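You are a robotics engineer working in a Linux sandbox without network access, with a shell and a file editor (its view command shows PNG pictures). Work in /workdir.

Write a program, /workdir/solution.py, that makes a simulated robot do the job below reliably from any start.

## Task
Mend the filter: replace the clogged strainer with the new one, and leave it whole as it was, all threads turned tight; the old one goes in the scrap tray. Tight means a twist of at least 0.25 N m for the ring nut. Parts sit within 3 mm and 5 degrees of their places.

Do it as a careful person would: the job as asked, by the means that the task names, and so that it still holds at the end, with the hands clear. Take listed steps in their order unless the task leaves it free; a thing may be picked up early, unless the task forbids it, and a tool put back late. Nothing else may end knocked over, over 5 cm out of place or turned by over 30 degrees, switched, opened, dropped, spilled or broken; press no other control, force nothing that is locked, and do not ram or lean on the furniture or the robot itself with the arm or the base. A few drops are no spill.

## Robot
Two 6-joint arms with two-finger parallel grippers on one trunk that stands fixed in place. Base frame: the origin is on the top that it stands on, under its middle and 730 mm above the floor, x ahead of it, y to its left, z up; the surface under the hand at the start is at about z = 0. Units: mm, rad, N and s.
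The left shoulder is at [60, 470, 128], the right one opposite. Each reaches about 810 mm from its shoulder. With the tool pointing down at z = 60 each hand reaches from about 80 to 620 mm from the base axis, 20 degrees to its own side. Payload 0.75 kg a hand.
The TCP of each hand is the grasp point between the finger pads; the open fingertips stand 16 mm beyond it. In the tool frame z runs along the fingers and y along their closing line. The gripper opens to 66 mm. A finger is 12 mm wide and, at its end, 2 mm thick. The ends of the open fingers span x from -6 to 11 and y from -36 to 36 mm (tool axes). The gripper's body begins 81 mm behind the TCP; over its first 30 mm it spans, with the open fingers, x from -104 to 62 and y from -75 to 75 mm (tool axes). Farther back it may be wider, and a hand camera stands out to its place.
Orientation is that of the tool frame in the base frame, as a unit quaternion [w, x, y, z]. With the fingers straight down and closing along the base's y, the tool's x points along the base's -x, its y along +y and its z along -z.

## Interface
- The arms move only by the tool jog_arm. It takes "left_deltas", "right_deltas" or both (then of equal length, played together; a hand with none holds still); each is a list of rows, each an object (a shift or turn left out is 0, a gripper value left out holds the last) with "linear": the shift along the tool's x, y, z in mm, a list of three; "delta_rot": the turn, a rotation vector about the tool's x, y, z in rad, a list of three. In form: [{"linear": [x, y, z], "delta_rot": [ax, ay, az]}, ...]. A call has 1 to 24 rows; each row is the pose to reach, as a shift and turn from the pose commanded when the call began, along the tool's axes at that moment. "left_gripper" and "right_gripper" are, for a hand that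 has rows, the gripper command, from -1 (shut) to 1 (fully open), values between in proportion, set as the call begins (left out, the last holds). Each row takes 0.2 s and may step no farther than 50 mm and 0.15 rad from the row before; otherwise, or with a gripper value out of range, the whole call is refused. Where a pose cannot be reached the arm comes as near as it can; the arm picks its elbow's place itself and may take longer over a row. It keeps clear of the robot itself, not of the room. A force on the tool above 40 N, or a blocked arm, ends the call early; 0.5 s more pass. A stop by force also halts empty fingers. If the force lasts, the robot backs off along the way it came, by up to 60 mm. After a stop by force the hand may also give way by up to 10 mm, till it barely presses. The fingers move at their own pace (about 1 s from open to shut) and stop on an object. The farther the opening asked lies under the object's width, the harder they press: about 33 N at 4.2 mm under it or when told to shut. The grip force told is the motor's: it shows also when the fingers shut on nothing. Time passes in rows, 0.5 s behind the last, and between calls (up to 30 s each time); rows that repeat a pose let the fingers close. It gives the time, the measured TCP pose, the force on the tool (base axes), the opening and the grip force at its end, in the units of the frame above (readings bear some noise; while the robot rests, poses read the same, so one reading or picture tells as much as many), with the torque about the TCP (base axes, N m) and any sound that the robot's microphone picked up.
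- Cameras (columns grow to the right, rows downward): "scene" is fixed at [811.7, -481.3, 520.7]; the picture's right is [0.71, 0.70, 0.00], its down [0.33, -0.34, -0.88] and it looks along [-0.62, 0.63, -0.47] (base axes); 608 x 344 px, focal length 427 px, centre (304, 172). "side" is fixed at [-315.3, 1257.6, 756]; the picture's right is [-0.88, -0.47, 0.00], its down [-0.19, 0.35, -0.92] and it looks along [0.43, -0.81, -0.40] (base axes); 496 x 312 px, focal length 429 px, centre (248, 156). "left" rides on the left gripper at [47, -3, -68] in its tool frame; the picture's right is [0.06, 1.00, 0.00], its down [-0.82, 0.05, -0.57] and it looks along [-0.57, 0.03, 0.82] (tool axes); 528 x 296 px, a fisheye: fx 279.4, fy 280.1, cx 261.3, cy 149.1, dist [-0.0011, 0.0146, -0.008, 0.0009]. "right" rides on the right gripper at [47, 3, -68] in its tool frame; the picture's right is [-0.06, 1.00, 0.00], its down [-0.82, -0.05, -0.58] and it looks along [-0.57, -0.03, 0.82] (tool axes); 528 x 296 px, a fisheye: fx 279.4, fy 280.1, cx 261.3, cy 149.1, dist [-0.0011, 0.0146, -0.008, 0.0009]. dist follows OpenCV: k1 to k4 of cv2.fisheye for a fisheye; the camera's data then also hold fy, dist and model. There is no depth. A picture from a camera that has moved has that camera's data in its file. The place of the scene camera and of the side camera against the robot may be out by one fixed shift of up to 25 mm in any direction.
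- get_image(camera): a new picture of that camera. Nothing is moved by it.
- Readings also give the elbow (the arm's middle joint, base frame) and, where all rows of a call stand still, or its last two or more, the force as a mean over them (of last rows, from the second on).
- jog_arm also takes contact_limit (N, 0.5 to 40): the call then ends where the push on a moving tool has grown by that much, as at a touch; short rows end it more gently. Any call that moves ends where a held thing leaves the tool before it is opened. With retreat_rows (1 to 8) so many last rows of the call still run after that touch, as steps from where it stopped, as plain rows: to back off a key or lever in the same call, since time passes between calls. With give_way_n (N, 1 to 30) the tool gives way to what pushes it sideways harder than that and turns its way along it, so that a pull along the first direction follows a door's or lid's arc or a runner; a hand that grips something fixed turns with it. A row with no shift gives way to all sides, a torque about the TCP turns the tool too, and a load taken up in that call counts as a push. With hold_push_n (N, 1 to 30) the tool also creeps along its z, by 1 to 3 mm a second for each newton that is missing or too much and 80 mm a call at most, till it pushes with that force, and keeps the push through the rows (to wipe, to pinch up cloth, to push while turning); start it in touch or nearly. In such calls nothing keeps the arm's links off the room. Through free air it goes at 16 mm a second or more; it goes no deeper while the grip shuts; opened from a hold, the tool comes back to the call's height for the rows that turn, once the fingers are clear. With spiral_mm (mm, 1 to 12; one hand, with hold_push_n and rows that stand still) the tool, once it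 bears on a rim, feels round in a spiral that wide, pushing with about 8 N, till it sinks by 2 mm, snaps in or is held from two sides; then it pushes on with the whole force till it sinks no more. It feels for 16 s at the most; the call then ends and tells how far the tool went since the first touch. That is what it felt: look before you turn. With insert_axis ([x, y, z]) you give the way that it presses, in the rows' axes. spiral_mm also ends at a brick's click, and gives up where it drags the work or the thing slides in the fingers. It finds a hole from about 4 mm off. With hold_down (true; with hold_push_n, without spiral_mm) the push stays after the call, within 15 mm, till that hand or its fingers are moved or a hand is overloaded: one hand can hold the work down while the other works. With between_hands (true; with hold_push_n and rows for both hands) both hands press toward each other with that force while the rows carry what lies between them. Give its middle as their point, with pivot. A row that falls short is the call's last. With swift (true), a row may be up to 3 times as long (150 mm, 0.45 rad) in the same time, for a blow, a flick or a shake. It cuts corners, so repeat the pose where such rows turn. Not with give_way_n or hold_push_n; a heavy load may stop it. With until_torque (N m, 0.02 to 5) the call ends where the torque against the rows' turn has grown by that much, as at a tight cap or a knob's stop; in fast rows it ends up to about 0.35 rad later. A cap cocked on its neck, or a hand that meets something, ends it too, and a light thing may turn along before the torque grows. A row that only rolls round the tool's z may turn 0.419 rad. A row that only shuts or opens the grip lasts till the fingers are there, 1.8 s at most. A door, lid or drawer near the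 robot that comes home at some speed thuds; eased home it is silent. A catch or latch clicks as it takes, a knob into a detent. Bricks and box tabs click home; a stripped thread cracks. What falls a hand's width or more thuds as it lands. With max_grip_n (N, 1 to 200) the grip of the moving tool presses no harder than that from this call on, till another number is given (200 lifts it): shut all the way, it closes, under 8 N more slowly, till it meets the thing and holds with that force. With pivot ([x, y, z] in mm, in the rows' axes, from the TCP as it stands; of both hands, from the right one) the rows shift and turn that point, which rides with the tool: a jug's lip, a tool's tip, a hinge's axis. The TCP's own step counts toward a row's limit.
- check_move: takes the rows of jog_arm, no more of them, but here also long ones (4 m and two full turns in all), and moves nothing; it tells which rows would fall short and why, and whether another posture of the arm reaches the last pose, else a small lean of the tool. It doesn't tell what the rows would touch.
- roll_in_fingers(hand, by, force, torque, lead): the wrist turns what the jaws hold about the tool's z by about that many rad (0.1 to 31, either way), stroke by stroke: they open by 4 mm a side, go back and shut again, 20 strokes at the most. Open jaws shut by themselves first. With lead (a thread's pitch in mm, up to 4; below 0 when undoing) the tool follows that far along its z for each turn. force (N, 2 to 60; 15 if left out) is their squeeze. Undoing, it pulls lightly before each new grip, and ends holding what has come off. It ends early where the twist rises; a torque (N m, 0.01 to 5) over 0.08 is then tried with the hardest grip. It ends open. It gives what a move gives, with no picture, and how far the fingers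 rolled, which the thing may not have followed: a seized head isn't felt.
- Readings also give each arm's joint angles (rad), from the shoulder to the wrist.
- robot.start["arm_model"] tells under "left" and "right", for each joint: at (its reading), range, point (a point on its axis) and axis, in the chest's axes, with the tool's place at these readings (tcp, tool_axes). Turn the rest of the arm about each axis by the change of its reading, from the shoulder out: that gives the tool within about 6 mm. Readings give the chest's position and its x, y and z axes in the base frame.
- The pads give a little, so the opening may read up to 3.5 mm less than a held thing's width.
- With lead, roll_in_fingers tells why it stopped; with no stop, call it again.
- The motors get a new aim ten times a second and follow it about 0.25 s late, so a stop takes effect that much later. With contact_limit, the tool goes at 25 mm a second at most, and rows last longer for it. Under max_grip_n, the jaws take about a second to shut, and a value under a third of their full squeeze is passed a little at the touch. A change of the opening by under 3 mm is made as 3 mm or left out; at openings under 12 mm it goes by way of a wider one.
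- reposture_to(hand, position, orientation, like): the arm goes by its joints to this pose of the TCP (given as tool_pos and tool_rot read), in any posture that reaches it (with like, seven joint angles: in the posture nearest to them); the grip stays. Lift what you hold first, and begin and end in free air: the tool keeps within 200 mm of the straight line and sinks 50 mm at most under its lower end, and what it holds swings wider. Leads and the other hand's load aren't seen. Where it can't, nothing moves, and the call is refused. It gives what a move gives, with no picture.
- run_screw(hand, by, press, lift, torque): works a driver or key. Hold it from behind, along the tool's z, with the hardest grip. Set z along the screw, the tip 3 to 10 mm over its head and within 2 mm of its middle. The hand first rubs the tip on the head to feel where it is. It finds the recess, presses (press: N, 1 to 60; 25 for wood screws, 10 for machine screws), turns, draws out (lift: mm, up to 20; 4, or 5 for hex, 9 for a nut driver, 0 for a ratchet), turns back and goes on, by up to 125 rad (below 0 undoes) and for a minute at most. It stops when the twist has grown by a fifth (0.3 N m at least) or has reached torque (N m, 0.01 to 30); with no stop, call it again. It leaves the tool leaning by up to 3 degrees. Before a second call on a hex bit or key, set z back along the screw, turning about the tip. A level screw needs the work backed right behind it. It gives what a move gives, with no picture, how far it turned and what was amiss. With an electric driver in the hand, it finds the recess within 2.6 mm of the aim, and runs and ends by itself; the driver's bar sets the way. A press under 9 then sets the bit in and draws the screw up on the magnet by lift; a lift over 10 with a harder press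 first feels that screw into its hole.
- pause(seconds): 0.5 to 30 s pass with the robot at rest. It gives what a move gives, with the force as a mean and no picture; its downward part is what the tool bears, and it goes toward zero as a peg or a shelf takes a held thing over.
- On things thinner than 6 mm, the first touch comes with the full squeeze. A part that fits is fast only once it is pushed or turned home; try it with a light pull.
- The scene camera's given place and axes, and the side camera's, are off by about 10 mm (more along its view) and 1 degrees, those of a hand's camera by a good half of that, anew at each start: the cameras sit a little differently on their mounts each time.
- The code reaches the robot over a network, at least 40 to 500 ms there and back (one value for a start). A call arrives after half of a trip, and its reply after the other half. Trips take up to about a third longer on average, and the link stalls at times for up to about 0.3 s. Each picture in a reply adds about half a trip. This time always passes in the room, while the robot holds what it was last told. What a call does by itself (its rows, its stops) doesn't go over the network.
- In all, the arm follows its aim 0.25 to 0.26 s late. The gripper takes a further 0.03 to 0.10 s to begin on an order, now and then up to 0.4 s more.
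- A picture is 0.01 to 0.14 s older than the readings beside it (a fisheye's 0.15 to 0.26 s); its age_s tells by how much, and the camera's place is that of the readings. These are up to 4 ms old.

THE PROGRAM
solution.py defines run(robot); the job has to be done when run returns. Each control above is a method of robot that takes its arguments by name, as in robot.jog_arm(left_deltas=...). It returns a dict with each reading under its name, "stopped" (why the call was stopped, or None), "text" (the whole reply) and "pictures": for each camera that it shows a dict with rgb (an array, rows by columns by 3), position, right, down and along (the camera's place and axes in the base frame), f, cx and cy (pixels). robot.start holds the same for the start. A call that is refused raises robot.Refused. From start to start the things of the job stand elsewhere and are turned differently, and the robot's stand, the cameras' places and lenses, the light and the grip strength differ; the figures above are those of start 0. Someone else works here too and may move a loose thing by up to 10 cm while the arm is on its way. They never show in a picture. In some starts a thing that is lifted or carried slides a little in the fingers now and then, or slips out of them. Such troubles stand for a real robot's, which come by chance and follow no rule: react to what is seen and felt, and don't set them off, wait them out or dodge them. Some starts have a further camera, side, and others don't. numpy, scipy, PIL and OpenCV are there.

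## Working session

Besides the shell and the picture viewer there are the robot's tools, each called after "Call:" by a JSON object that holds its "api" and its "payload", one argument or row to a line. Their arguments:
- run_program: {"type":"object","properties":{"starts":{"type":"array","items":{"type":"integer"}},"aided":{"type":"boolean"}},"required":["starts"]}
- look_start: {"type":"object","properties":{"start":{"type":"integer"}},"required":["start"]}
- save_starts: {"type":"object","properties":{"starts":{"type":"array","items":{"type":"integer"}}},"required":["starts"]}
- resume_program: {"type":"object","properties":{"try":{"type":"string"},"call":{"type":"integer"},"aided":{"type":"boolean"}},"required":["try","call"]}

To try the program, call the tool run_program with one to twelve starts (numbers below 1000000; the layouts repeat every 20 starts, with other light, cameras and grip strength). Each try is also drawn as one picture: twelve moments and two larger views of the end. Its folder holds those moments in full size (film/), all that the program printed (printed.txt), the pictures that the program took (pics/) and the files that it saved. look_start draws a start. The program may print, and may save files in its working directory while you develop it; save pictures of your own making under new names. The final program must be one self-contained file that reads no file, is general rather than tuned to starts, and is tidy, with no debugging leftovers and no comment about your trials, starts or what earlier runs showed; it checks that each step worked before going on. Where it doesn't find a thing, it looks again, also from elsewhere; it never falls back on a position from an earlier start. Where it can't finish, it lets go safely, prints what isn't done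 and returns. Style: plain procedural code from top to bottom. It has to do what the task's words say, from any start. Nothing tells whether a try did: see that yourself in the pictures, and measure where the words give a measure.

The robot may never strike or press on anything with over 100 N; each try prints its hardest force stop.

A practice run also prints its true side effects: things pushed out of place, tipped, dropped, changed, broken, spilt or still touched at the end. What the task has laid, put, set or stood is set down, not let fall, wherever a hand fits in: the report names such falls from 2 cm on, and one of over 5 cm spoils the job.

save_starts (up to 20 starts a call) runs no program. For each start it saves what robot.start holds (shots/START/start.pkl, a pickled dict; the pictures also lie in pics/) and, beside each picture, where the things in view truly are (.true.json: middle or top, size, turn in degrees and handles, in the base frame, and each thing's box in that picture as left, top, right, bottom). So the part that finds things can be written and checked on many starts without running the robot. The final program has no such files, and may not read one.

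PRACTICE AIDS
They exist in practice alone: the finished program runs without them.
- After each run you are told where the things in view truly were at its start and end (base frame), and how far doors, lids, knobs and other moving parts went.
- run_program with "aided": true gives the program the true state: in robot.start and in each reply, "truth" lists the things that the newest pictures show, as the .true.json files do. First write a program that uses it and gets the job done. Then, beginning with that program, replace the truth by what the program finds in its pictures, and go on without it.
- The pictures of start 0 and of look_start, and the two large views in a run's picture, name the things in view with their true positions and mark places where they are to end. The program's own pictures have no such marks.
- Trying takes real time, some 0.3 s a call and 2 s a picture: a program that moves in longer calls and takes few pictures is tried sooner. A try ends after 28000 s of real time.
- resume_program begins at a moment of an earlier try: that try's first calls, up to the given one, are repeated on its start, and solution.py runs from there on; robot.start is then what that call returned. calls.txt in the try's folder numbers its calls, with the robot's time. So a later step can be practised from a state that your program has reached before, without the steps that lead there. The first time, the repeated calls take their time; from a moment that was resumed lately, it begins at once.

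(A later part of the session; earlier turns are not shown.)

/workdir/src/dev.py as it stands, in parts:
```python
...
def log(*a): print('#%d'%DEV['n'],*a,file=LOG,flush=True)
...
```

```bash
cd /workdir; cat > t30.py <<'E'
import re,glob,sys,numpy as np
np.set_printoptions(suppress=True,linewidth=200,precision=1,floatmode='fixed')
for pat in sys.argv[1:]:
    M=[]
    for f in glob.glob('runs/%s/log.txt'%pat):
        for l in open(f):
            m=re.search(r'mv . (\d+) at \[(.*?)\] miss \[(.*?)\]',l)
            if m: M.append([int(m[1])]+[float(x) for x in m[2].split()]+[float(x) for x in m[3].split()])
    M=np.array(M)
    for name,k in (('1',M[:,0]==1),('2-5',(M[:,0]>1)&(M[:,0]<6)),('long',M[:,0]>5)):
        h=np.hypot(M[k,4],M[k,5]); z=abs(M[k,6])
        print(pat,name,k.sum(),'lat',np.percentile(h,[50,90,99,100]),'z',np.percentile(z,[50,90,99,100]),'mean z %.1f'%M[k,6].mean())
E
python3 t30.py '022_start7[01]' '025_start*'; awk '/STEP 1/{f=1} /STEP 2/{f=0} f' runs/025_start67/log.txt | cut -c1-130 | head -42;  awk '/STEP 3/{f=1} f' runs/025_start71/log.txt | sed -e 's/lag \[[^]]*\]//' | cut -c1-150 | head -44
```

```text
022_start7[01] 1 428 lat [0.7 1.7 3.0 3.6] z [1.2 3.0 6.2 7.6] mean z -0.3
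022_start7[01] 2-5 61 lat [1.4 2.7 3.7 3.8] z [1.9 5.5 8.1 9.4] mean z 0.2
022_start7[01] long 64 lat [1.6 2.6 4.0 5.0] z [1.9 5.6 9.4 9.5] mean z -0.3
025_start* 1 540 lat [0.7 1.5 2.4 3.7] z [1.0 2.9 3.8 5.9] mean z -0.0
025_start* 2-5 146 lat [0.9 1.7 2.9 3.5] z [0.9 1.6 3.0 3.2] mean z -0.1
025_start* long 98 lat [1.0 1.9 3.2 4.4] z [0.6 1.8 2.9 3.0] mean z -0.1
#23 STEP 1
#24   mv l 9 at [-41.1  57.2 122.6] miss [-0.2  0.4  0.6] 0.2 w 65.9 Fz -3.4 
#25 look 9 l True at [-40.9  57.2 122.8] corr [ 0.1 -0.0  0.2] [ 0.0  0.1 -0.0]
#25 spot bowl True [-0.4  0.6 57.6] bowl[ 0.0  0.0 56.6] y-90 t0
#25 nut_height 57.55162389547805 bowl[ 0.0  0.0 56.6] y-90 t0
#26   mv l 5 at [ -1.3   1.1 118.5] miss [-1.3  1.1  0.5] 0.2 w 65.9 Fz -5.7 
#27   mv l 1 at [  0.7  -0.8 118.6] miss [ 1.1 -0.5  0.6] 0.3 w 65.9 Fz -5.7 
#28 look 10 l True at [  1.2  -1.5 118.6] corr [ 0.4 -0.8 -0.1] [0.1 0.0 0.0]
#30   mv l 1 at [ -0.0  -0.0 107.9] miss [0.3 0.1 1.8] 0.4 w 65.9 Fz 3.6 
#31   mv l 2 at [-0.0 -0.2 85.7] miss [-0.0 -0.2 -1.3] 0.3 w 65.9 Fz 1.6 
#33 unscrewed q5 -2.59 lag [-1.7  0.0  5.3  4.1 -2.2 -9.8] M -0.02 at [ 0.5 -0.6 87.3] w 56.0 bowl[ 0.0  0.0 58.6] y-155 t0 glass[
#36   mv l 2 at [ -0.8   0.6 108.5] miss [-0.8  0.6 -1.5] 0.3 w 65.9 Fz -6.5 
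#38   mv l 1 at [ -0.5  -0.1 109.1] miss [-0.4 -0.1  3.1] 0.4 w 65.9 Fz 3.6 
#39   mv l 2 at [-0.5  0.7 85.9] miss [-0.5  0.7 -1.1] 0.2 w 65.9 Fz 2.1 
#41 unscrewed q5 -2.59 lag [ -1.3   4.6  -3.8  -0.0   1.4 -12.7] M -0.08 at [-0.1  1.4 87.3] w 55.5 bowl[ 0.0  0.0 60.6] y141 t0 g
#44   mv l 2 at [  0.1   1.4 107.5] miss [ 0.1  1.4 -2.5] 0.3 w 65.5 Fz -4.2 
#46   mv l 2 at [ 0.4 -0.8 90.1] miss [ 0.4 -0.8  3.1] 0.4 w 65.5 Fz 2.6 
#47   mv l 1 at [-0.5  0.2 81.6] miss [-0.4  0.3 -3.4] 0.1 w 65.5 Fz 1.3 
#48   mv l 1 at [-0.6  0.6 81.6] miss [-0.2  0.5 -3.1] 0.5 w 65.5 Fz -3.7 
#49   mv l 1 at [ 0.5 -0.9 90.1] miss [ 0.7 -0.7  3.8] 0.6 w 65.5 Fz -6.0 
#50   mv l 1 at [-0.0 -0.5 88.5] miss [ 0.0 -0.5  3.5] 0.3 w 65.5 Fz 4.4 
#51   mv l 1 at [-0.4  0.4 84.2] miss [-0.2  0.6 -0.9] 0.2 w 65.5 Fz 5.6 
#53 unscrewed q5 -2.59 lag [-1.9  1.6  1.3  2.8 -2.5 -7.3] M -0.09 at [-0.1  0.8 85.5] w 55.5 bowl[ 0.0  0.0 61.6] y79 t0 glass[ 0
#56   mv l 2 at [ -0.5   0.1 110.3] miss [-0.5  0.1  0.3] 0.2 w 65.9 Fz -3.1 
#58   mv l 1 at [ -0.9   0.5 105.5] miss [-0.9  0.6 -3.4] 0.5 w 65.9 Fz -0.3 
#59   mv l 2 at [-0.6 -0.2 85.7] miss [-0.6 -0.2 -1.3] 0.1 w 65.9 Fz 0.6 
#61 unscrewed q5 -2.59 lag [-1.7  0.6  3.1  2.0 -2.9 -9.7] M -0.03 at [-0.1 -0.0 87.0] w 55.7 bowl[ 0.0  0.0 63.6] y16 t0 glass[ 0
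#64   mv l 2 at [  0.4   0.1 110.6] miss [0.4 0.1 0.6] 0.2 w 65.5 Fz -5.4 
#66   mv l 2 at [ 0.7 -0.7 87.8] miss [ 0.7 -0.7  0.8] 0.4 w 65.5 Fz 1.6 
#67   mv l 1 at [-0.6 -0.4 85.8] miss [-0.8 -0.4  0.8] 0.2 w 65.5 Fz 2.6 
#69 unscrewed q5 -2.60 lag [-1.3 -0.8  2.8 -1.6 -4.8 -2.9] M -0.03 at [-0.0  0.6 86.2] w 56.2 bowl[ 0.0  0.0 64.6] y-47 t1 glass[ 
#72   mv l 2 at [  0.6   0.2 109.8] miss [ 0.6  0.2 -0.2] 0.2 w 65.9 Fz 0.7 
#75   mv l 1 at [  0.5   0.3 110.1] miss [0.5 0.3 0.1] 0.1 w 65.9 Fz -4.2 
#77   mv l 1 at [ -0.4   0.3 115.6] miss [-0.4  0.3 -2.4] 0.1 w 65.9 Fz -6.2 
#78   mv l 5 at [-39.8  56.6 120.3] miss [ 1.0 -0.3 -1.7] 0.2 w 65.9 Fz 1.0 
#79   mv l 2 at [-40.5  57.5 121.2] miss [ 0.3  0.6 -0.8] 0.2 w 65.9 Fz 0.5 
#80 look 11 l True at [-40.6  57.4 121.6] corr [-0.1 -0.1  0.4] [ 0.0  0.1 -0.0]
#80 spot bowl True [-0.2  0.5 63.7] bowl[ 0.0  0.0 63.6] y-47 t0
#80 nut_height 63.72834560893084 bowl[ 0.0  0.0 63.6] y-47 t0
#80 checkpoint 2
#337 STEP 3
#338   mv r 8 at [-44.6 -57.0 120.4] miss [-1.0 -2.3 -1.6] 0.5 w 65.9 Fz 4.7 
#339 look 48 r True at [-45.0 -57.2 120.4] corr [-0.4 -0.1 -0.0] [ 0.0 -0.0 -0.0]
#339 spot bowl True [-0.2  0.1 63.1] bowl[ 0.0  0.0 63.6] y-40 t0
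#339 nut_height 63.07380769291871 bowl[ 0.0  0.0 63.6] y-40 t0
#340   mv r 5 at [ -2.3  -2.6 118.3] miss [-2.3 -2.6  0.3] 0.3 w 65.9 Fz -3.2 
#341   mv r 1 at [  0.3   0.8 116.5] miss [ 0.5  0.7 -1.5] 0.3 w 65.9 Fz -2.8 
#342 look 49 r True at [  0.7   0.8 116.4] corr [ 0.4  0.0 -0.1] [-0.0  0.0 -0.0]
#344   mv r 1 at [ -1.0  -0.6 107.4] miss [-0.9 -0.5  1.4] 0.4 w 65.9 Fz 1.8 
#345   mv r 2 at [-0.7 -0.4 87.0] miss [-0.7 -0.4 -0.0] 0.1 w 65.9 Fz 3.4 
#346   mv r 1 at [-1.0 -0.8 84.7] miss [-0.7 -1.0 -0.3] 0.2 w 65.9 Fz 0.0 
#347   mv r 1 at [-0.0 -0.1 84.3] miss [-0.0 -0.5 -1.0] 0.1 w 65.9 Fz 0.1 
#350 in 2.84 q5 -1.74  M 0.04 at [-0.0  0.1 84.1] w 56.9 bowl[ 0.0  0.0 62.6] y-89 t0 glass[ 0.0  0.0 67.0] y-85 t0
#351 in 3.71 q5 -0.87  M 0.04 at [-0.1 -0.1 83.8] w 56.9 bowl[ 0.0  0.0 62.6] y-139 t0 glass[ 0.0  0.0 67.0] y-85 t0
#352 in 4.58 q5 0.00  M 0.03 at [-0.2  0.1 83.3] w 56.9 bowl[ 0.0  0.0 62.6] y171 t0 glass[ 0.0  0.0 67.0] y-85 t0
#353 in 5.45 q5 0.87  M 0.04 at [-0.3  0.2 83.0] w 56.9 bowl[ 0.0  0.0 62.6] y121 t0 glass[ 0.0  0.0 67.0] y-85 t0
#354 in 6.32 q5 1.74  M 0.10 at [-0.3  0.3 82.8] w 56.9 bowl[ 0.0  0.0 61.6] y72 t0 glass[ 0.0  0.0 67.0] y-85 t0
#355 in 7.19 q5 2.61  M 0.01 at [-0.1  0.4 82.5] w 56.9 bowl[ 0.0  0.0 61.6] y22 t0 glass[ 0.0  0.0 67.0] y-85 t0
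#358   mv r 2 at [ -1.2  -0.8 111.3] miss [-1.2 -0.8  1.3] 0.2 w 66.0 Fz -6.3 
#360   mv r 1 at [ -1.8  -3.4 107.6] miss [-1.7 -3.3  1.6] 0.1 w 66.0 Fz 5.1 
#361   mv r 1 at [-1.5 -1.6 99.9] miss [-1.4 -1.6 -5.0] 0.7 w 66.0 Fz -2.2 
#362   mv r 1 at [ -0.4  -0.6 111.9] miss [-0.2 -0.7  5.9] 0.5 w 66.0 Fz -3.9 
#363   mv r 2 at [-2.6 -1.1 89.1] miss [-2.6 -1.1  2.1] 0.5 w 66.0 Fz 3.9 
#364   mv r 1 at [-1.8 -0.7 81.2] miss [-1.8 -0.7 -3.8] 0.9 w 66.0 Fz -2.2 
#365   mv r 1 at [-1.3  0.6 86.9] miss [-1.5  0.7  1.9] 0.4 w 66.0 Fz -5.3 
#366   mv r 1 at [ 0.7  0.1 87.8] miss [0.5 0.2 2.8] 0.3 w 66.0 Fz -0.5 
#367   mv r 1 at [ 0.2  0.9 85.3] miss [0.0 0.7 1.0] 0.3 w 66.0 Fz -1.2 
#370 in 8.06 q5 -1.74  M 0.10 at [ 0.9 -0.3 84.9] w 57.2 bowl[ 0.0  0.0 61.6] y-27 t0 glass[ 0.0  0.0 67.0] y-85 t0
#371 in 8.93 q5 -0.87  M 0.05 at [ 0.3 -0.8 84.7] w 57.2 bowl[ 0.0  0.0 60.6] y-77 t0 glass[ 0.0  0.0 67.0] y-85 t0
#372 in 9.80 q5 0.00  M 0.03 at [-0.6 -0.6 84.3] w 57.2 bowl[ 0.0  0.0 60.6] y-127 t0 glass[ 0.0  0.0 67.0] y-85 t0
#373 in 10.67 q5 0.88  M -0.01 at [-1.1  0.1 84.0] w 57.2 bowl[ 0.0  0.0 60.6] y-177 t0 glass[ 0.0  0.0 67.0] y-85 t0
#374 in 11.54 q5 1.74  M 0.03 at [-0.9  1.0 83.7] w 57.2 bowl[ 0.0  0.0 60.6] y134 t0 glass[ 0.0  0.0 67.0] y-85 t0
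#375 in 12.41 q5 2.61  M 0.04 at [-0.0  1.1 83.3] w 57.2 bowl[ 0.0  0.0 59.6] y84 t0 glass[ 0.0  0.0 67.0] y-85 t0
#378   mv r 2 at [  0.8  -0.3 108.5] miss [ 0.8 -0.3 -1.5] 0.4 w 66.0 Fz -5.9 
#380   mv r 1 at [  0.9   0.7 109.5] miss [0.9 0.7 3.5] 0.8 w 66.0 Fz 4.4 
#381   mv r 2 at [ 0.7  0.2 87.9] miss [0.7 0.2 0.9] 0.2 w 66.0 Fz 4.0 
#382   mv r 1 at [ 0.4 -0.1 85.3] miss [-0.2 -0.2 -0.2] 0.3 w 66.0 Fz 4.4 
#385 in 13.28 q5 -1.74  M 0.08 at [ 0.2 -0.1 84.5] w 57.1 bowl[ 0.0  0.0 59.6] y35 t0 glass[ 0.0  0.0 67.0] y-85 t0
#386 in 13.41 q5 -1.61  M 0.04 at [ 0.2 -0.1 84.4] w 57.1 bowl[ 0.0  0.0 59.6] y27 t0 glass[ 0.0  0.0 67.0] y-85 t0
#387 in 13.54 q5 -1.48  M 0.03 at [ 0.1 -0.2 84.4] w 57.1 bowl[ 0.0  0.0 59.6] y20 t0 glass[ 0.0  0.0 67.0] y-85 t0
#388 in 13.67 q5 -1.34  M 0.02 at [ 0.1 -0.2 84.3] w 57.1 bowl[ 0.0  0.0 59.6] y12 t0 glass[ 0.0  0.0 67.0] y-85 t0
#389 in 13.80 q5 -1.21  M 0.05 at [ 0.1 -0.2 84.3] w 57.1 bowl[ 0.0  0.0 59.6] y5 t0 glass[ 0.0  0.0 67.0] y-85 t0
#390 in 13.93 q5 -1.09  M 0.06 at [-0.0 -0.2 84.2] w 57.1 bowl[ 0.0  0.0 59.6] y-2 t0 glass[ 0.0  0.0 67.0] y-85 t0
#391 in 14.06 q5 -0.96  M 0.01 at [-0.0 -0.2 84.2] w 57.1 bowl[ 0.0  0.0 59.6] y-10 t0 glass[ 0.0  0.0 67.0] y-85 t0
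```

```bash
cd /workdir; ls; cat build.sh; wc -l src/*.py
```

```text
__pycache__
base.py
boot.py
build.sh
ck_nut.pkl
colstat.py
core.py
e1.py
e2.py
e3.py
e4.py
e5.py
ed.py
fit.pkl
fitfinger.py
fitmodel.py
fr.pkl
meas.py
model.py
o1.txt
o2.txt
pics
runs
shots
show.py
solution.py
src
src_v1
src_v2
start0
t1.py
t10.py
t11.py
t12.py
t13.py
t14.py
t15.py
t16.py
t17.py
t18.py
t19.py
t2.py
t20.py
t21.py
t22.py
t23.py
t24.py
t25.py
t26.py
t27.py
t28.py
t29.py
t3.py
t30.py
t4.py
t5.py
t6.py
t7.py
t8.py
t9.py
tools.py
v
x1.py
x10.py
x11.py
x2.py
x3.py
x4.py
x5.py
x6.py
x7.py
x8.py
x9.py
#!/bin/bash
cd /workdir
if [ -n "$1" ]; then cat src/[a-z]_*.py src/dev.py "$1" > solution.py; else cat src/[a-z]_*.py > solution.py; fi
cat src/[a-z]_*.py > core.py
python3 -m py_compile solution.py
  129 src/a_geom.py
  103 src/b_model.py
  248 src/c_vision.py
  277 src/d_arm.py
  125 src/dev.py
  129 src/e_find.py
  287 src/f_carry.py
  131 src/g_nut.py
   44 src/h_run.py
 1473 total
```

```bash
cd /workdir; cat src/a_geom.py src/b_model.py
```

```text
"""Replace the clogged strainer of the water filter.

All work is planned in the job frame: its origin is on the table under the filter's axis, x points to the
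leaflet, y along the pipe.  The arms' readings are off by millimetres and degrees, so each arm is calibrated
on the way by matching a model of the job to the pictures of its hand camera.  Units: mm, rad, N, s.
"""
import cv2
import numpy as np
from scipy.ndimage import map_coordinates
from scipy.spatial import ConvexHull
from scipy.spatial.transform import Rotation


class Trouble(Exception):
    """A step did not work."""


class Dropped(Trouble):
    """A held part has left the fingers."""


# ---------------------------------------------------------------- poses: pairs of position and rotation

UP = np.array([0., 0., 1.])
LEVEL = np.eye(3)


def turn(vector):
    return Rotation.from_rotvec(vector).as_matrix()


def turn_y(a):
    return np.array([[np.cos(a), 0, np.sin(a)], [0, 1, 0], [-np.sin(a), 0, np.cos(a)]])


def turn_z(a):
    return np.array([[np.cos(a), -np.sin(a), 0], [np.sin(a), np.cos(a), 0], [0, 0, 1]])


def rotvec(rot):
    return Rotation.from_matrix(rot).as_rotvec()


def norm(v):
    return np.linalg.norm(v, axis=-1)


def unit(v):
    return v / (norm(v)[..., None] + 1e-12)


def chain(a, b):
    return a[0] + a[1] @ b[0], a[1] @ b[1]


def inverse(a):
    return -a[1].T @ a[0], a[1].T


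def nudged(pose, twist):
    return pose[0] + twist[:3], turn(twist[3:]) @ pose[1]


def difference(a, b):
    """The twist that nudges pose b to pose a."""
    return np.r_[a[0] - b[0], rotvec(a[1] @ b[1].T)]


def upright(x, y, z):
    return np.array([x, y, z], float), LEVEL


def raised(pose, dz):
    return pose[0] + dz * UP, pose[1]


def backed(pose, distance):
    """A tool pose drawn back along its fingers."""
    return pose[0] - distance * pose[1][:, 2], pose[1]


def hand_rot(heading, lean=0.):
    """Fingers down and leaning towards the heading, closing level; the camera is on the side behind."""
    return turn_z(heading) @ turn_y(np.pi - lean)


# ---------------------------------------------------------------- convex solids

def solid(corners, stuff):
    corners = np.asarray(corners, float)
    hull = ConvexHull(corners)
    faces = hull.equations
    edges = [(tri[k - 1], tri[k - 2], i, j)
             for i, (tri, near) in enumerate(zip(hull.simplices, hull.neighbors))
             for k, j in enumerate(near) if j > i and faces[i, :3] @ faces[j, :3] < .99999]
    return dict(corners=corners, faces=faces, edges=np.array(edges), stuff=stuff,
                planes=np.unique(faces.round(5), axis=0))


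def box(xs, ys, zs):
    return np.array([(x, y, z) for x in xs for y in ys for z in zs], float)


def drum(*profile, sides=40):
    """Corners of a body of revolution about z, from its (radius, height) pairs."""
    a = np.arange(sides) * 2 * np.pi / sides
    return np.concatenate([np.c_[r * np.cos(a), r * np.sin(a), np.full(sides, z)] for r, z in profile])


def placed(solids, pose, body):
    def moved(planes):
        normals = planes[:, :3] @ pose[1].T
        return np.c_[normals, planes[:, 3] - normals @ pose[0]]
    return [dict(s, corners=s['corners'] @ pose[1].T + pose[0], faces=moved(s['faces']),
                 planes=moved(s['planes']), body=body) for s in solids]


def first_hit(origin, directions, solids):
    """For each ray, the index of the nearest solid that it meets (-1 for none) and the distance."""
    depth, index = np.full(len(directions), np.inf), np.full(len(directions), -1)
    for i, s in enumerate(solids):
        slope = directions @ s['planes'][:, :3].T
        t = -(s['planes'][:, :3] @ origin + s['planes'][:, 3]) / np.where(abs(slope) < 1e-12, 1e-12, slope)
        near = np.where(slope < 0, t, -np.inf).max(1)
        hit = (near < np.where(slope >= 0, t, np.inf).min(1)) & (near > 0) & (near < depth)
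        depth[hit], index[hit] = near[hit], i
    return index, depth


# ---------------------------------------------------------------- the things of the job

BOARD_Z = 12.
SIDES = (-1, 1)
RIM = drum((11.8, 0), (15, 0), (11.8, 6.2), (15, 6.2), sides=48).reshape(4, 48, 3)  # is cut into convex wedges
SHAPES = {
    'board': [solid(box((-1500, 1500), (-1500, 1500), (-20, 0)), 'table'),
              solid(box((-200, 160), (-310, 310), (0, BOARD_Z)), 'board')]
    + [solid(box((x * 45.9, x * 57.4), (y * 46.2, y * 75.4), (BOARD_Z, 19)), 'chock') for x in SIDES for y in SIDES]
    + [solid(box((-14.7, 14.7), (y * 81.25, y * 92.45), (BOARD_Z, 19)), 'chock') for y in SIDES],
    'leaflet': [solid([(x, y, z) for y in (-230, 230) for x, z in ((155, 0), (365, 0), (365, 270), (290, 270))], 'paper')],
    'head': [solid(box((-45.1, 45.1), (-80.1, 80.1), (BOARD_Z, 19.2)), 'plate'),
             solid(drum((11.9, -52), (11.9, 52), sides=24)[:, [0, 2, 1]] + 35.9 * UP, 'brass'),
             solid(drum((22, 19.2), (22, 52)), 'brass'), solid(drum((24.5, 52), (24.5, 66), (23.5, 67)), 'brass'),
             solid(drum((17, 67), (17, 71), (15, 73)), 'seal'), solid(drum((11, 73), (11, 82), (8, 85)), 'brass')]
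    + [solid(drum((17.06, y * 50.9), (17.06, y * 65.9), sides=6)[:, [0, 2, 1]] + 35.9 * UP, 'brass') for y in SIDES]
    + [solid(box((-16.4, 16.4), (y * 32.6, y * 43.7), (19.2, 49.9)), 'steel') for y in SIDES],
    'tray': [solid(box((-60, 60), (-50, 50), (0, 4)), 'tray')]
    + [solid(box((side * 56, side * 60), (-50, 50), (4, 28)), 'tray') for side in SIDES]
    + [solid(box((-56, 56), (side * 46, side * 50), (4, 28)), 'tray') for side in SIDES],
    'bowl': [solid(drum((28.5, 0), (29.1, 2), (29.1, 21)), 'nut'), solid(drum((21.5, 21), (21.5, 90), (18, 94)), 'glass')],
    'cap': [solid(drum((8, 0), (11, 3), (11, 8.6)), 'cap'), solid(drum((15.9, 8.6), (16, 11.2)), 'cap'),
            solid(drum((7.7, 11.2), (7.7, 23.8)), 'cap')],
    'old': [solid(drum((14.8, 0), (14.8, 55)), 'dirt')],
    'new': [solid(drum((14.5, 6.2), (14.5, 48.8)), 'mesh'), solid(drum((11.8, 6.1), (11.8, 48.9)), 'bore')]
    + [solid(RIM.take(range(k, k + 4), 1, mode='wrap').reshape(-1, 3) + z * UP, 'rim')
       for k in range(0, 48, 3) for z in (0, 48.8)],
}
# The bowl is handled together with its ring nut and has the nut's pose.
NAMES = dict(bowl='bowl', cap='swirl cap', old='clogged strainer', new='new strainer', tray='scrap tray')
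SEATS = dict(bowl=63.7, cap=120., old=73., new=73.)
NUT_TIGHT_Z, PITCH = 57., 2.
# The tilts at which each thing can come to rest, with the height of its foot's middle over the floor then.
STANDING = (0, 0)
RESTS = dict(bowl=[STANDING, (1.6, 29.3)], cap=[STANDING, (.82, 5.8), (2.15, 19.5), (np.pi, 23.8)],
             old=[STANDING, (np.pi / 2, 15)], new=[STANDING, (np.pi / 2, 15)], tray=[STANDING])

# Brightness, redness and yellowness of each stuff in a picture scaled to the board's colour, and their spread.
COLOURS = dict(table=(1.3, .26, .22), board=(1, 0, 0), plate=(.53, .04, -.03), chock=(.78, .31, .18),
               brass=(.66, .27, .37), steel=(.75, .05, -.03), nut=(.3, .04, 0), tray=(.55, .78, .04),
               seal=(.35, .03, -.02), cap=(.7, -.2, -.4), dirt=(.5, .3, .2), mesh=(1.05, .1, .02),
               rim=(1.3, .11, .02), bore=(.3, .04, .02), tint=(.68, -.07, -.04))
COLOUR_SPREAD = np.array([.22, .05, .09])

# Points of each loose thing that show one stuff from anywhere above.
MARKS = dict(bowl=dict(nut=drum((25.5, 17), (25, 6), sides=8), tint=drum((8, 45), (8, 60), (8, 75), sides=5)),
             cap=dict(cap=drum((13, 10), (5, 20), sides=8)),
             old=dict(dirt=drum((11, 6), (11, 20), (11, 35), (11, 49), sides=4)),
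             new=dict(rim=drum((13.2, 55), sides=12), bore=drum((5, 55), sides=6), mesh=drum((9, 8), (9, 20), (9, 32), sides=4)),
             tray=dict(tray=box((-55, -20, 20, 55), (-45, 0, 45), (4, 24))))

# One finger in the tool frame, from its pad outwards: the edges that its camera sees, and what it hides.
FINGER_EDGES = np.array([[(9.07, -.05, 16), (-.86, -.05, 16)], [(15.69, 16.71, -18), (9.07, 1.53, 16)],
                         [(-.86, -.05, 16), (-23.39, 6.25, -45)]])
FINGER = [[(10, -.6, 16.6), (-1.5, -.6, 16.6), (10, 2.5, 16.6), (20, 1, -27), (20, 24, -27), (-32, 7, -65),
           (-32, 30, -65), (18, 7, -65), (18, 30, -65)], box((9, 30), (3, 27), (-56, -31))]
FINGERS = {side: [solid(np.array(part) * (1, side, 1), 'finger') for part in FINGER] for side in SIDES}
MOUNTS = {'left': (np.array([46.96, -2.81, -68.14]), turn([-.4898, -.4611, 1.4592])),
          'right': (np.array([46.81, 2.87, -69.12]), turn([-.4683, -.4981, 1.5749]))}

# The whole filter's colours at some points; strainer and cap are seen through the bowl.
LANDMARKS = ([((0, 0, z), (.6, -.08, -.22)) for z in (131, 136, 141)] + [((0, 0, z), (.42, .14, .11)) for z in (98, 108)]
             + [((x * 16, y * 16, 70), COLOURS['nut']) for x in SIDES for y in SIDES]
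             + [((x * 6, y * 58, 38), COLOURS['brass']) for x in SIDES for y in SIDES]
             + [((x * 36, y * d, 19), COLOURS['plate']) for x in SIDES for y in SIDES for d in (25, 70)]
             + [((x * a, y * b, BOARD_Z), COLOURS['board']) for x in SIDES for y in SIDES
                for a, b in ((65, 20), (70, 70), (35, 100))])


def finger_solids(tool, width):
    return [s for side in SIDES
            for s in placed(FINGERS[side], chain(tool, upright(0, side * width / 2, 0)), 'fingers')]


def scene_solids(poses):
    return [s for body, pose in poses.items() for s in placed(SHAPES[body], pose, body)]


def hand_points(width):
    """Points all over the fingers, the camera and the underside of the gripper's body, in the tool frame."""
    finger = np.concatenate([np.linspace(a, b, 8) for a, b in (
        ((10, 0, 16), (20, 2, -40)), ((10, 3, 16), (24, 30, -40)), ((-2, 0, 16), (-32, 7, -65)),
        ((-2, 3, 16), (-32, 34, -65)))]) + (0, width / 2, 0)
    return np.r_[finger, finger * (1, -1, 1), box((35, 55, 75), (-25, -8, 8, 25), (-55,)),
                 box(np.linspace(-104, 62, 12), np.linspace(-75, 75, 11), (-81,)),
                 box((-104, 62), np.linspace(-75, 75, 11), (-115,))]


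def gap(points, solids):
    """About the least distance from the points to the solids."""
    return min((points @ s['planes'][:, :3].T + s['planes'][:, 3]).max(1).min() for s in solids)


def on_floor(places, solids):
    """The points at these x and y on the table, or on the board, plate or tray that covers it there."""
    points = np.c_[places[:, :2], np.zeros(len(places))]
    for s in solids:
        top = s['corners'][:, 2].max()
        over = ((points * (1, 1, 0) + (top - 1) * UP) @ s['planes'][:, :3].T + s['planes'][:, 3]).max(1) < 0
        points[over & (points[:, 2] < top) & (top < 20), 2] = top
    return points
```

```bash
cd /workdir; cat src/c_vision.py
```

```text
# ---------------------------------------------------------------- matching outlines to a hand camera's picture

def project(view, points, camera=None):
    position, axes = camera or view['camera']
    c = (points - position) @ axes
    radius = np.hypot(c[..., 0], c[..., 1]) + 1e-9
    angle = np.arctan2(radius, c[..., 2])
    scale = angle * np.polyval([*view['dist'][::-1], 1], angle ** 2) / radius
    return c[..., :2] * scale[..., None] * (view['f'], view['fy']) + (view['cx'], view['cy'])


def rays(view, pixels):
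    xy = (np.asarray(pixels, float) - (view['cx'], view['cy'])) / (view['f'], view['fy'])
    angle = norm(xy)
    for _ in range(5):
        angle = norm(xy) / np.polyval([*view['dist'][::-1], 1], angle ** 2)
    return np.concatenate([unit(xy) * np.sin(angle)[..., None], np.cos(angle)[..., None]], -1) @ view['camera'][1].T


def in_picture(view, pixels, margin=4):
    return ((pixels > margin) & (pixels < np.array(view['rgb'].shape[1::-1]) - 1 - margin)).all(-1)


def sample(image, pixels):
    return map_coordinates(image, [pixels[..., 1], pixels[..., 0]], order=1, mode='nearest')


def colour_planes(rgb, white):
    scaled = rgb.astype(np.float32) / np.float32(white)
    return np.stack([scaled.mean(2), scaled[..., 0] - scaled[..., 1], scaled[..., 1] - scaled[..., 2]], -1)


def board_colour(view, solids):
    """The median colour where the board should show, or None if too little of it does."""
    rows, columns = view['rgb'].shape[:2]
    grid = np.stack(np.meshgrid(np.arange(4, columns, 8), np.arange(4, rows, 8)), -1).reshape(-1, 2)
    index, _ = first_hit(view['camera'][0], rays(view, grid), solids)
    grid = grid[np.isin(index, [i for i, s in enumerate(solids) if s['stuff'] == 'board'])]
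    return np.median(view['rgb'][grid[:, 1], grid[:, 0]], 0) if len(grid) > 60 else None


def outline(view, solids, bodies, spacing=3.):
    """Points on the visible outlines of these bodies: place, pixel, outward normal, and colour weights that
    turn the step expected there into 1."""
    eye, found = view['camera'][0], []
    for i, s in enumerate(solids):
        if s['body'] not in bodies or s['stuff'] not in COLOURS or s['stuff'] == 'table':
            continue
        front = s['faces'][:, :3] @ eye + s['faces'][:, 3] > 0
        edges = s['edges'][front[s['edges'][:, 2]] != front[s['edges'][:, 3]]]
        a, b = s['corners'][edges[:, 0]], s['corners'][edges[:, 1]]
        ends = np.r_[0, np.cumsum(norm(unit(a - eye) - unit(b - eye)) * view['f'])]
        at = np.arange(spacing / 2, ends[-1], spacing)
        k = np.searchsorted(ends, at) - 1
        points = a[k] + (b - a)[k] * ((at - ends[k]) / np.diff(ends)[k])[:, None]
        pixels = project(view, points)
        normals = unit(project(view, points + .05 * unit(b - a)[k]) - pixels)[:, ::-1] * (1, -1)
        inward = project(view, points + .002 * (s['corners'].mean(0) - points)) - pixels
        normals *= -np.sign((normals * inward).sum(1))[:, None]
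        found.append(np.c_[points, pixels, normals, np.full(len(k), i)][in_picture(view, pixels)])
    points, pixels, normals, own = np.split(np.concatenate(found), [3, 5, 7], axis=1)
    own = own[:, 0].astype(int)
    (deep, _), (inside, near), (outside, depth), (beyond, _) = (
        first_hit(eye, rays(view, pixels + normals * d), solids) for d in (-2.5, -1, .7, 2.5))
    colours = np.array([COLOURS.get(s['stuff'], (np.nan,) * 3) for s in solids] + [(np.nan,) * 3])
    step = (colours[own] - colours[outside]) / COLOUR_SPREAD
    stuff = np.array([s['stuff'] for s in solids] + ['nothing'])
    keep = ((stuff[deep] == stuff[own]) & (stuff[inside] == stuff[own]) & (stuff[outside] == stuff[beyond])
            & (abs(near - norm(points - eye)) < 8) & (depth > norm(points - eye) - 2) & (norm(step) > 1.8))
    step = step[keep]
    return points[keep], pixels[keep], normals[keep], step / COLOUR_SPREAD / norm(step)[:, None] ** 2


def contrast(planes, weights, pixels, normals, reach):
    """The weighted colour step across each outline point, for several candidate pixels a point."""
    across = normals[:, None] * reach
    return sum(weights[:, c, None] * (sample(planes[..., c], pixels - across) - sample(planes[..., c], pixels + across))
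               for c in range(planes.shape[2]))


def find_edges(planes, weights, pixels, normals, reach):
    """The pixel of the best step along each normal, and its weight (0 where there is none)."""
    offsets = np.arange(-reach, reach + .01, .5)
    along = normals[:, ::-1] * (1, -1)
    steps = sum(contrast(planes, weights, (pixels + along * d)[:, None] + normals[:, None] * offsets[:, None], normals, 1.)
                for d in (-1, 0, 1)) / 3
    k = np.clip((steps * (1 - .3 * (offsets / reach) ** 2)).argmax(1), 1, len(offsets) - 2)
    before, peak, after = (steps[np.arange(len(k)), k + d] for d in (-1, 0, 1))
    shift = offsets[k] + np.clip(.25 * (before - after) / np.minimum(before - 2 * peak + after, -1e-6), -.5, .5)
    clear = (peak > .12) & (peak > np.maximum(before, after) - .01)
    return pixels + normals * shift[:, None], clear * np.minimum(2 * peak, 1)


def align(view, planes, outline_at, pose, prior, covariance, reaches):
    """Nudge a pose until its outline lies on the picture's edges.  outline_at(pose) gives the outline and a
    function from poses to its pixels.  Returns the pose, the information that the picture holds on it, and
    the number and share of the outline points that agree."""
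    stiffness = np.linalg.inv(covariance)
    for reach in reaches:
        pixels_at, normals, weights = outline_at(pose)
        if len(normals) < 8:
            return pose, np.zeros((6, 6)), 0, 0.
        edges, strength = find_edges(planes, weights, pixels_at(pose), normals, reach)
        for _ in range(4):
            miss = ((pixels_at(pose) - edges) * normals).sum(1)
            slope = np.stack([((pixels_at(nudged(pose, d)) - edges) * normals).sum(1) - miss
                              for d in np.eye(6) * 1e-4], 1) / 1e-4
            weighted = slope.T * strength / (1 + (5 * miss / reach) ** 2)
            information = weighted @ slope
            pose = nudged(pose, -np.linalg.solve(information + stiffness,
                                                 weighted @ miss + stiffness @ difference(pose, prior)))
    agree = (abs(miss) < 1.2) & (strength > 0)
    return pose, information, int(agree.sum()), float(agree.mean())


def best_of(planes, pixels, normals, weights, blur):
    """Score candidate placements of an outline (pixels: point, candidate, 2) against the blurred picture."""
    steps = contrast(cv2.GaussianBlur(planes, (0, 0), blur).reshape(planes.shape), weights, pixels, normals, 1.5 * blur)
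    return np.clip(steps, -.3, .5).mean(0)


def grid_of(*axes):
    return np.stack(np.meshgrid(*axes), -1).reshape(-1, len(axes))


def guess_job(view):
    """The job frame, roughly, in the frame of the view's camera pose, and the board's colour."""
    pixels = project(view, box(np.arange(220, 440, 10), np.arange(-200, 200, 10), (BOARD_Z,)))
    pixels = pixels[in_picture(view, pixels)].astype(int)
    colours = view['rgb'][pixels[:, 1], pixels[:, 0]]
    white = np.median(colours[colours.mean(1) > np.percentile(colours.mean(1), 30)], 0)
    planes = cv2.GaussianBlur(colour_planes(view['rgb'], white), (0, 0), 1.5)
    points, colours = (np.array(column, float) for column in zip(*LANDMARKS))
    places, trials = grid_of(np.arange(100, 560, 4.), np.arange(-300, 300, 4.), [0]), []
    for yaw in np.arange(-.6, .61, .1):
        pixels = project(view, places[:, None] + points @ turn_z(yaw).T)
        seen = np.stack([sample(planes[..., c], pixels) for c in range(3)], -1)
        scores = (likeness(seen, colours) * in_picture(view, pixels)).mean(1)
        trials.append((scores.max(), (places[scores.argmax()], turn_z(yaw))))
    return max(trials, key=lambda t: t[0])[1], white


def match_fingers(view, width, mount, covariance):
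    """The camera's pose in the tool frame, from the outline of the empty fingers."""
    spans = np.r_[np.linspace(.2, .8, 6), np.linspace(0, .92, 24), np.linspace(.05, 1, 24)][:, None]
    edges = FINGER_EDGES[np.repeat([0, 1, 2], [6, 24, 24])] + (0, width / 2, 0)
    points, along = edges[:, 0] + (edges[:, 1] - edges[:, 0]) * spans, unit(edges[:, 1] - edges[:, 0])
    points, along = np.r_[points, points * (1, -1, 1)], np.r_[along, along * (1, -1, 1)]
    grey = cv2.GaussianBlur(view['rgb'].astype(np.float32).mean(2), (0, 0), .7)[..., None] / -80

    def outline_at(pose):
        pixels = project(view, points, pose)
        normals = unit(project(view, points + .05 * along, pose) - pixels)[:, ::-1] * (-1, 1)
        normals *= np.repeat(SIDES[::-1], len(spans))[:, None]
        seen = in_picture(view, pixels)
        return lambda other: project(view, points[seen], other), normals[seen], np.ones((seen.sum(), 1))

    start = mount
    if np.trace(covariance[:3, :3]) > 4:
        pixels_at, normals, weights = outline_at(mount)
        shifts = grid_of(np.arange(-12, 12.1), np.arange(-12, 12.1), np.arange(-20, 20.1, 2)) @ mount[1].T
        pixels = np.stack([pixels_at((mount[0] + shift, mount[1])) for shift in shifts], 1)
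        start = mount[0] + shifts[best_of(grey, pixels, normals, weights, 2.).argmax()], mount[1]
    return align(view, grey, outline_at, start, mount, covariance, (8, 5, 3, 2.5))


def match_camera(view, world, carried, covariance):
    """The camera's pose in the job frame, from the board and the filter head.  carried(camera) gives the
    solids that move with the camera."""
    prior = start = view['camera']

    def outline_at(camera, spacing=3.):
        points, _, normals, weights = outline(dict(view, camera=camera), world + carried(camera), ('board', 'head'), spacing)
        return lambda other: project(view, points, other), normals, weights

    reaches = (5, 3, 2.5)
    if np.sqrt(np.trace(covariance[3:, 3:]) + np.trace(covariance[:3, :3]) / 200 ** 2) > .012:
        pixels_at, normals, weights = outline_at(prior, 5.)
        if len(normals) < 20:
            return prior, np.zeros((6, 6)), 0, 0.
        shifts, trials = grid_of(np.arange(-45, 46, 3.), np.arange(-45, 46, 3.)), []
        for roll in np.arange(-.15, .16, .05):
            rolled = nudged(prior, np.r_[0, 0, 0, prior[1][:, 2] * roll])
            scores = best_of(view['planes'], pixels_at(rolled)[:, None] + shifts, normals, weights, 2.)
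            du, dv = shifts[scores.argmax()] / view['f']
            trials.append((scores.max(), nudged(rolled, np.r_[0, 0, 0, prior[1] @ (dv, -du, 0)])))
        start, reaches = max(trials, key=lambda t: t[0])[1], (12, 9, 6, 4, 3, 2.5)
    return align(view, view['planes'], outline_at, start, prior, covariance, reaches)


def likeness(planes, colour):
    return np.exp(-norm((planes - colour) / (COLOUR_SPREAD + np.abs(colour) * (0, .2, .2))) ** 2 / 4)


def search_body(view, body, others):
    """For each way in which a body can rest, the few poses that best explain the colours that others do not."""
    rows, columns = view['rgb'].shape[:2]
    pixels = grid_of(np.arange(0, columns, 4), np.arange(0, rows, 4))
    index, _ = first_hit(view['camera'][0], rays(view, pixels), others)
    colours = np.array([COLOURS.get(s['stuff'], (np.nan,) * 3) for s in others] + [(np.nan,) * 3], np.float32)
    expected = colours[index].reshape(-1, len(np.unique(pixels[:, 0])), 3).repeat(4, 0).repeat(4, 1)[:rows, :columns]
    explained = likeness(view['planes'], expected)
    gains = {stuff: np.nan_to_num(likeness(view['planes'], COLOURS[stuff]) - explained).clip(-.3) for stuff in MARKS[body]}
    places = on_floor(grid_of(np.arange(-300, 170, 4.), np.arange(-400, 400, 4.)), others)
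    places = places[(norm(places - view['camera'][0]) < 450) & in_picture(view, project(view, places), -20)]

    def score(height, rot):
        seen = {stuff: project(view, places[:, None] + height * UP + points @ rot.T) for stuff, points in MARKS[body].items()}
        return np.hstack([sample(gains[stuff], pixels) * in_picture(view, pixels, 0) for stuff, pixels in seen.items()]).mean(1)

    poses = []
    for tilt, height in RESTS[body]:
        headings = np.arange(0, 2 * np.pi, np.pi / 12) if body == 'tray' or 0 < tilt < 3 else [0]
        rots = [turn_z(heading) @ turn_y(tilt) for heading in headings]
        scores = np.array([score(height, rot) for rot in rots])
        least = max(.1, .7 * scores.max(initial=0))
        for _ in range(4):
            if scores.max(initial=0) > least:
                rot, place = np.unravel_index(scores.argmax(), scores.shape)
                poses.append((places[place] + height * UP, rots[rot]))
                scores[np.ix_([norm(rotvec(r @ rots[rot].T)) < .9 for r in rots], norm(places - places[place]) < 20)] = 0
    return poses


def match_body(view, body, guesses, doubt, others):
    """The pose near one of the guesses at which a body's outline fits a picture best, or None if none fits.
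    doubt(guess) is the covariance of a guess."""
    def outline_at(pose):
        points, _, normals, weights = outline(view, others + placed(SHAPES[body], pose, body), (body,), 2.)
        local = (points - pose[0]) @ pose[1]
        return lambda other: project(view, local @ other[1].T + other[0]), normals, weights

    best, most = None, 0
    for guess in guesses:
        reach = np.clip(6 * view['f'] / norm(guess[0] - view['camera'][0]), 6, 14)
        pose, _, count, share = align(view, view['planes'], outline_at, guess, guess, doubt(guess), (reach, 6, 4, 3, 2.5))
        if count >= 16 and share > .6 and count * share ** 2 > most:
            best, most = pose, count * share ** 2
    return best


def spread(shifts, turns, pivot=(0, 0, 0)):
    """The covariance of a pose that shifts and turns by about so much, round a point at this offset."""
    lever = np.eye(6)
    lever[:3, 3:] = np.cross(np.eye(3), pivot)
    return lever @ np.diag(np.maximum(np.r_[shifts, turns], [1e-2] * 3 + [1e-4] * 3) ** 2) @ lever.T
```

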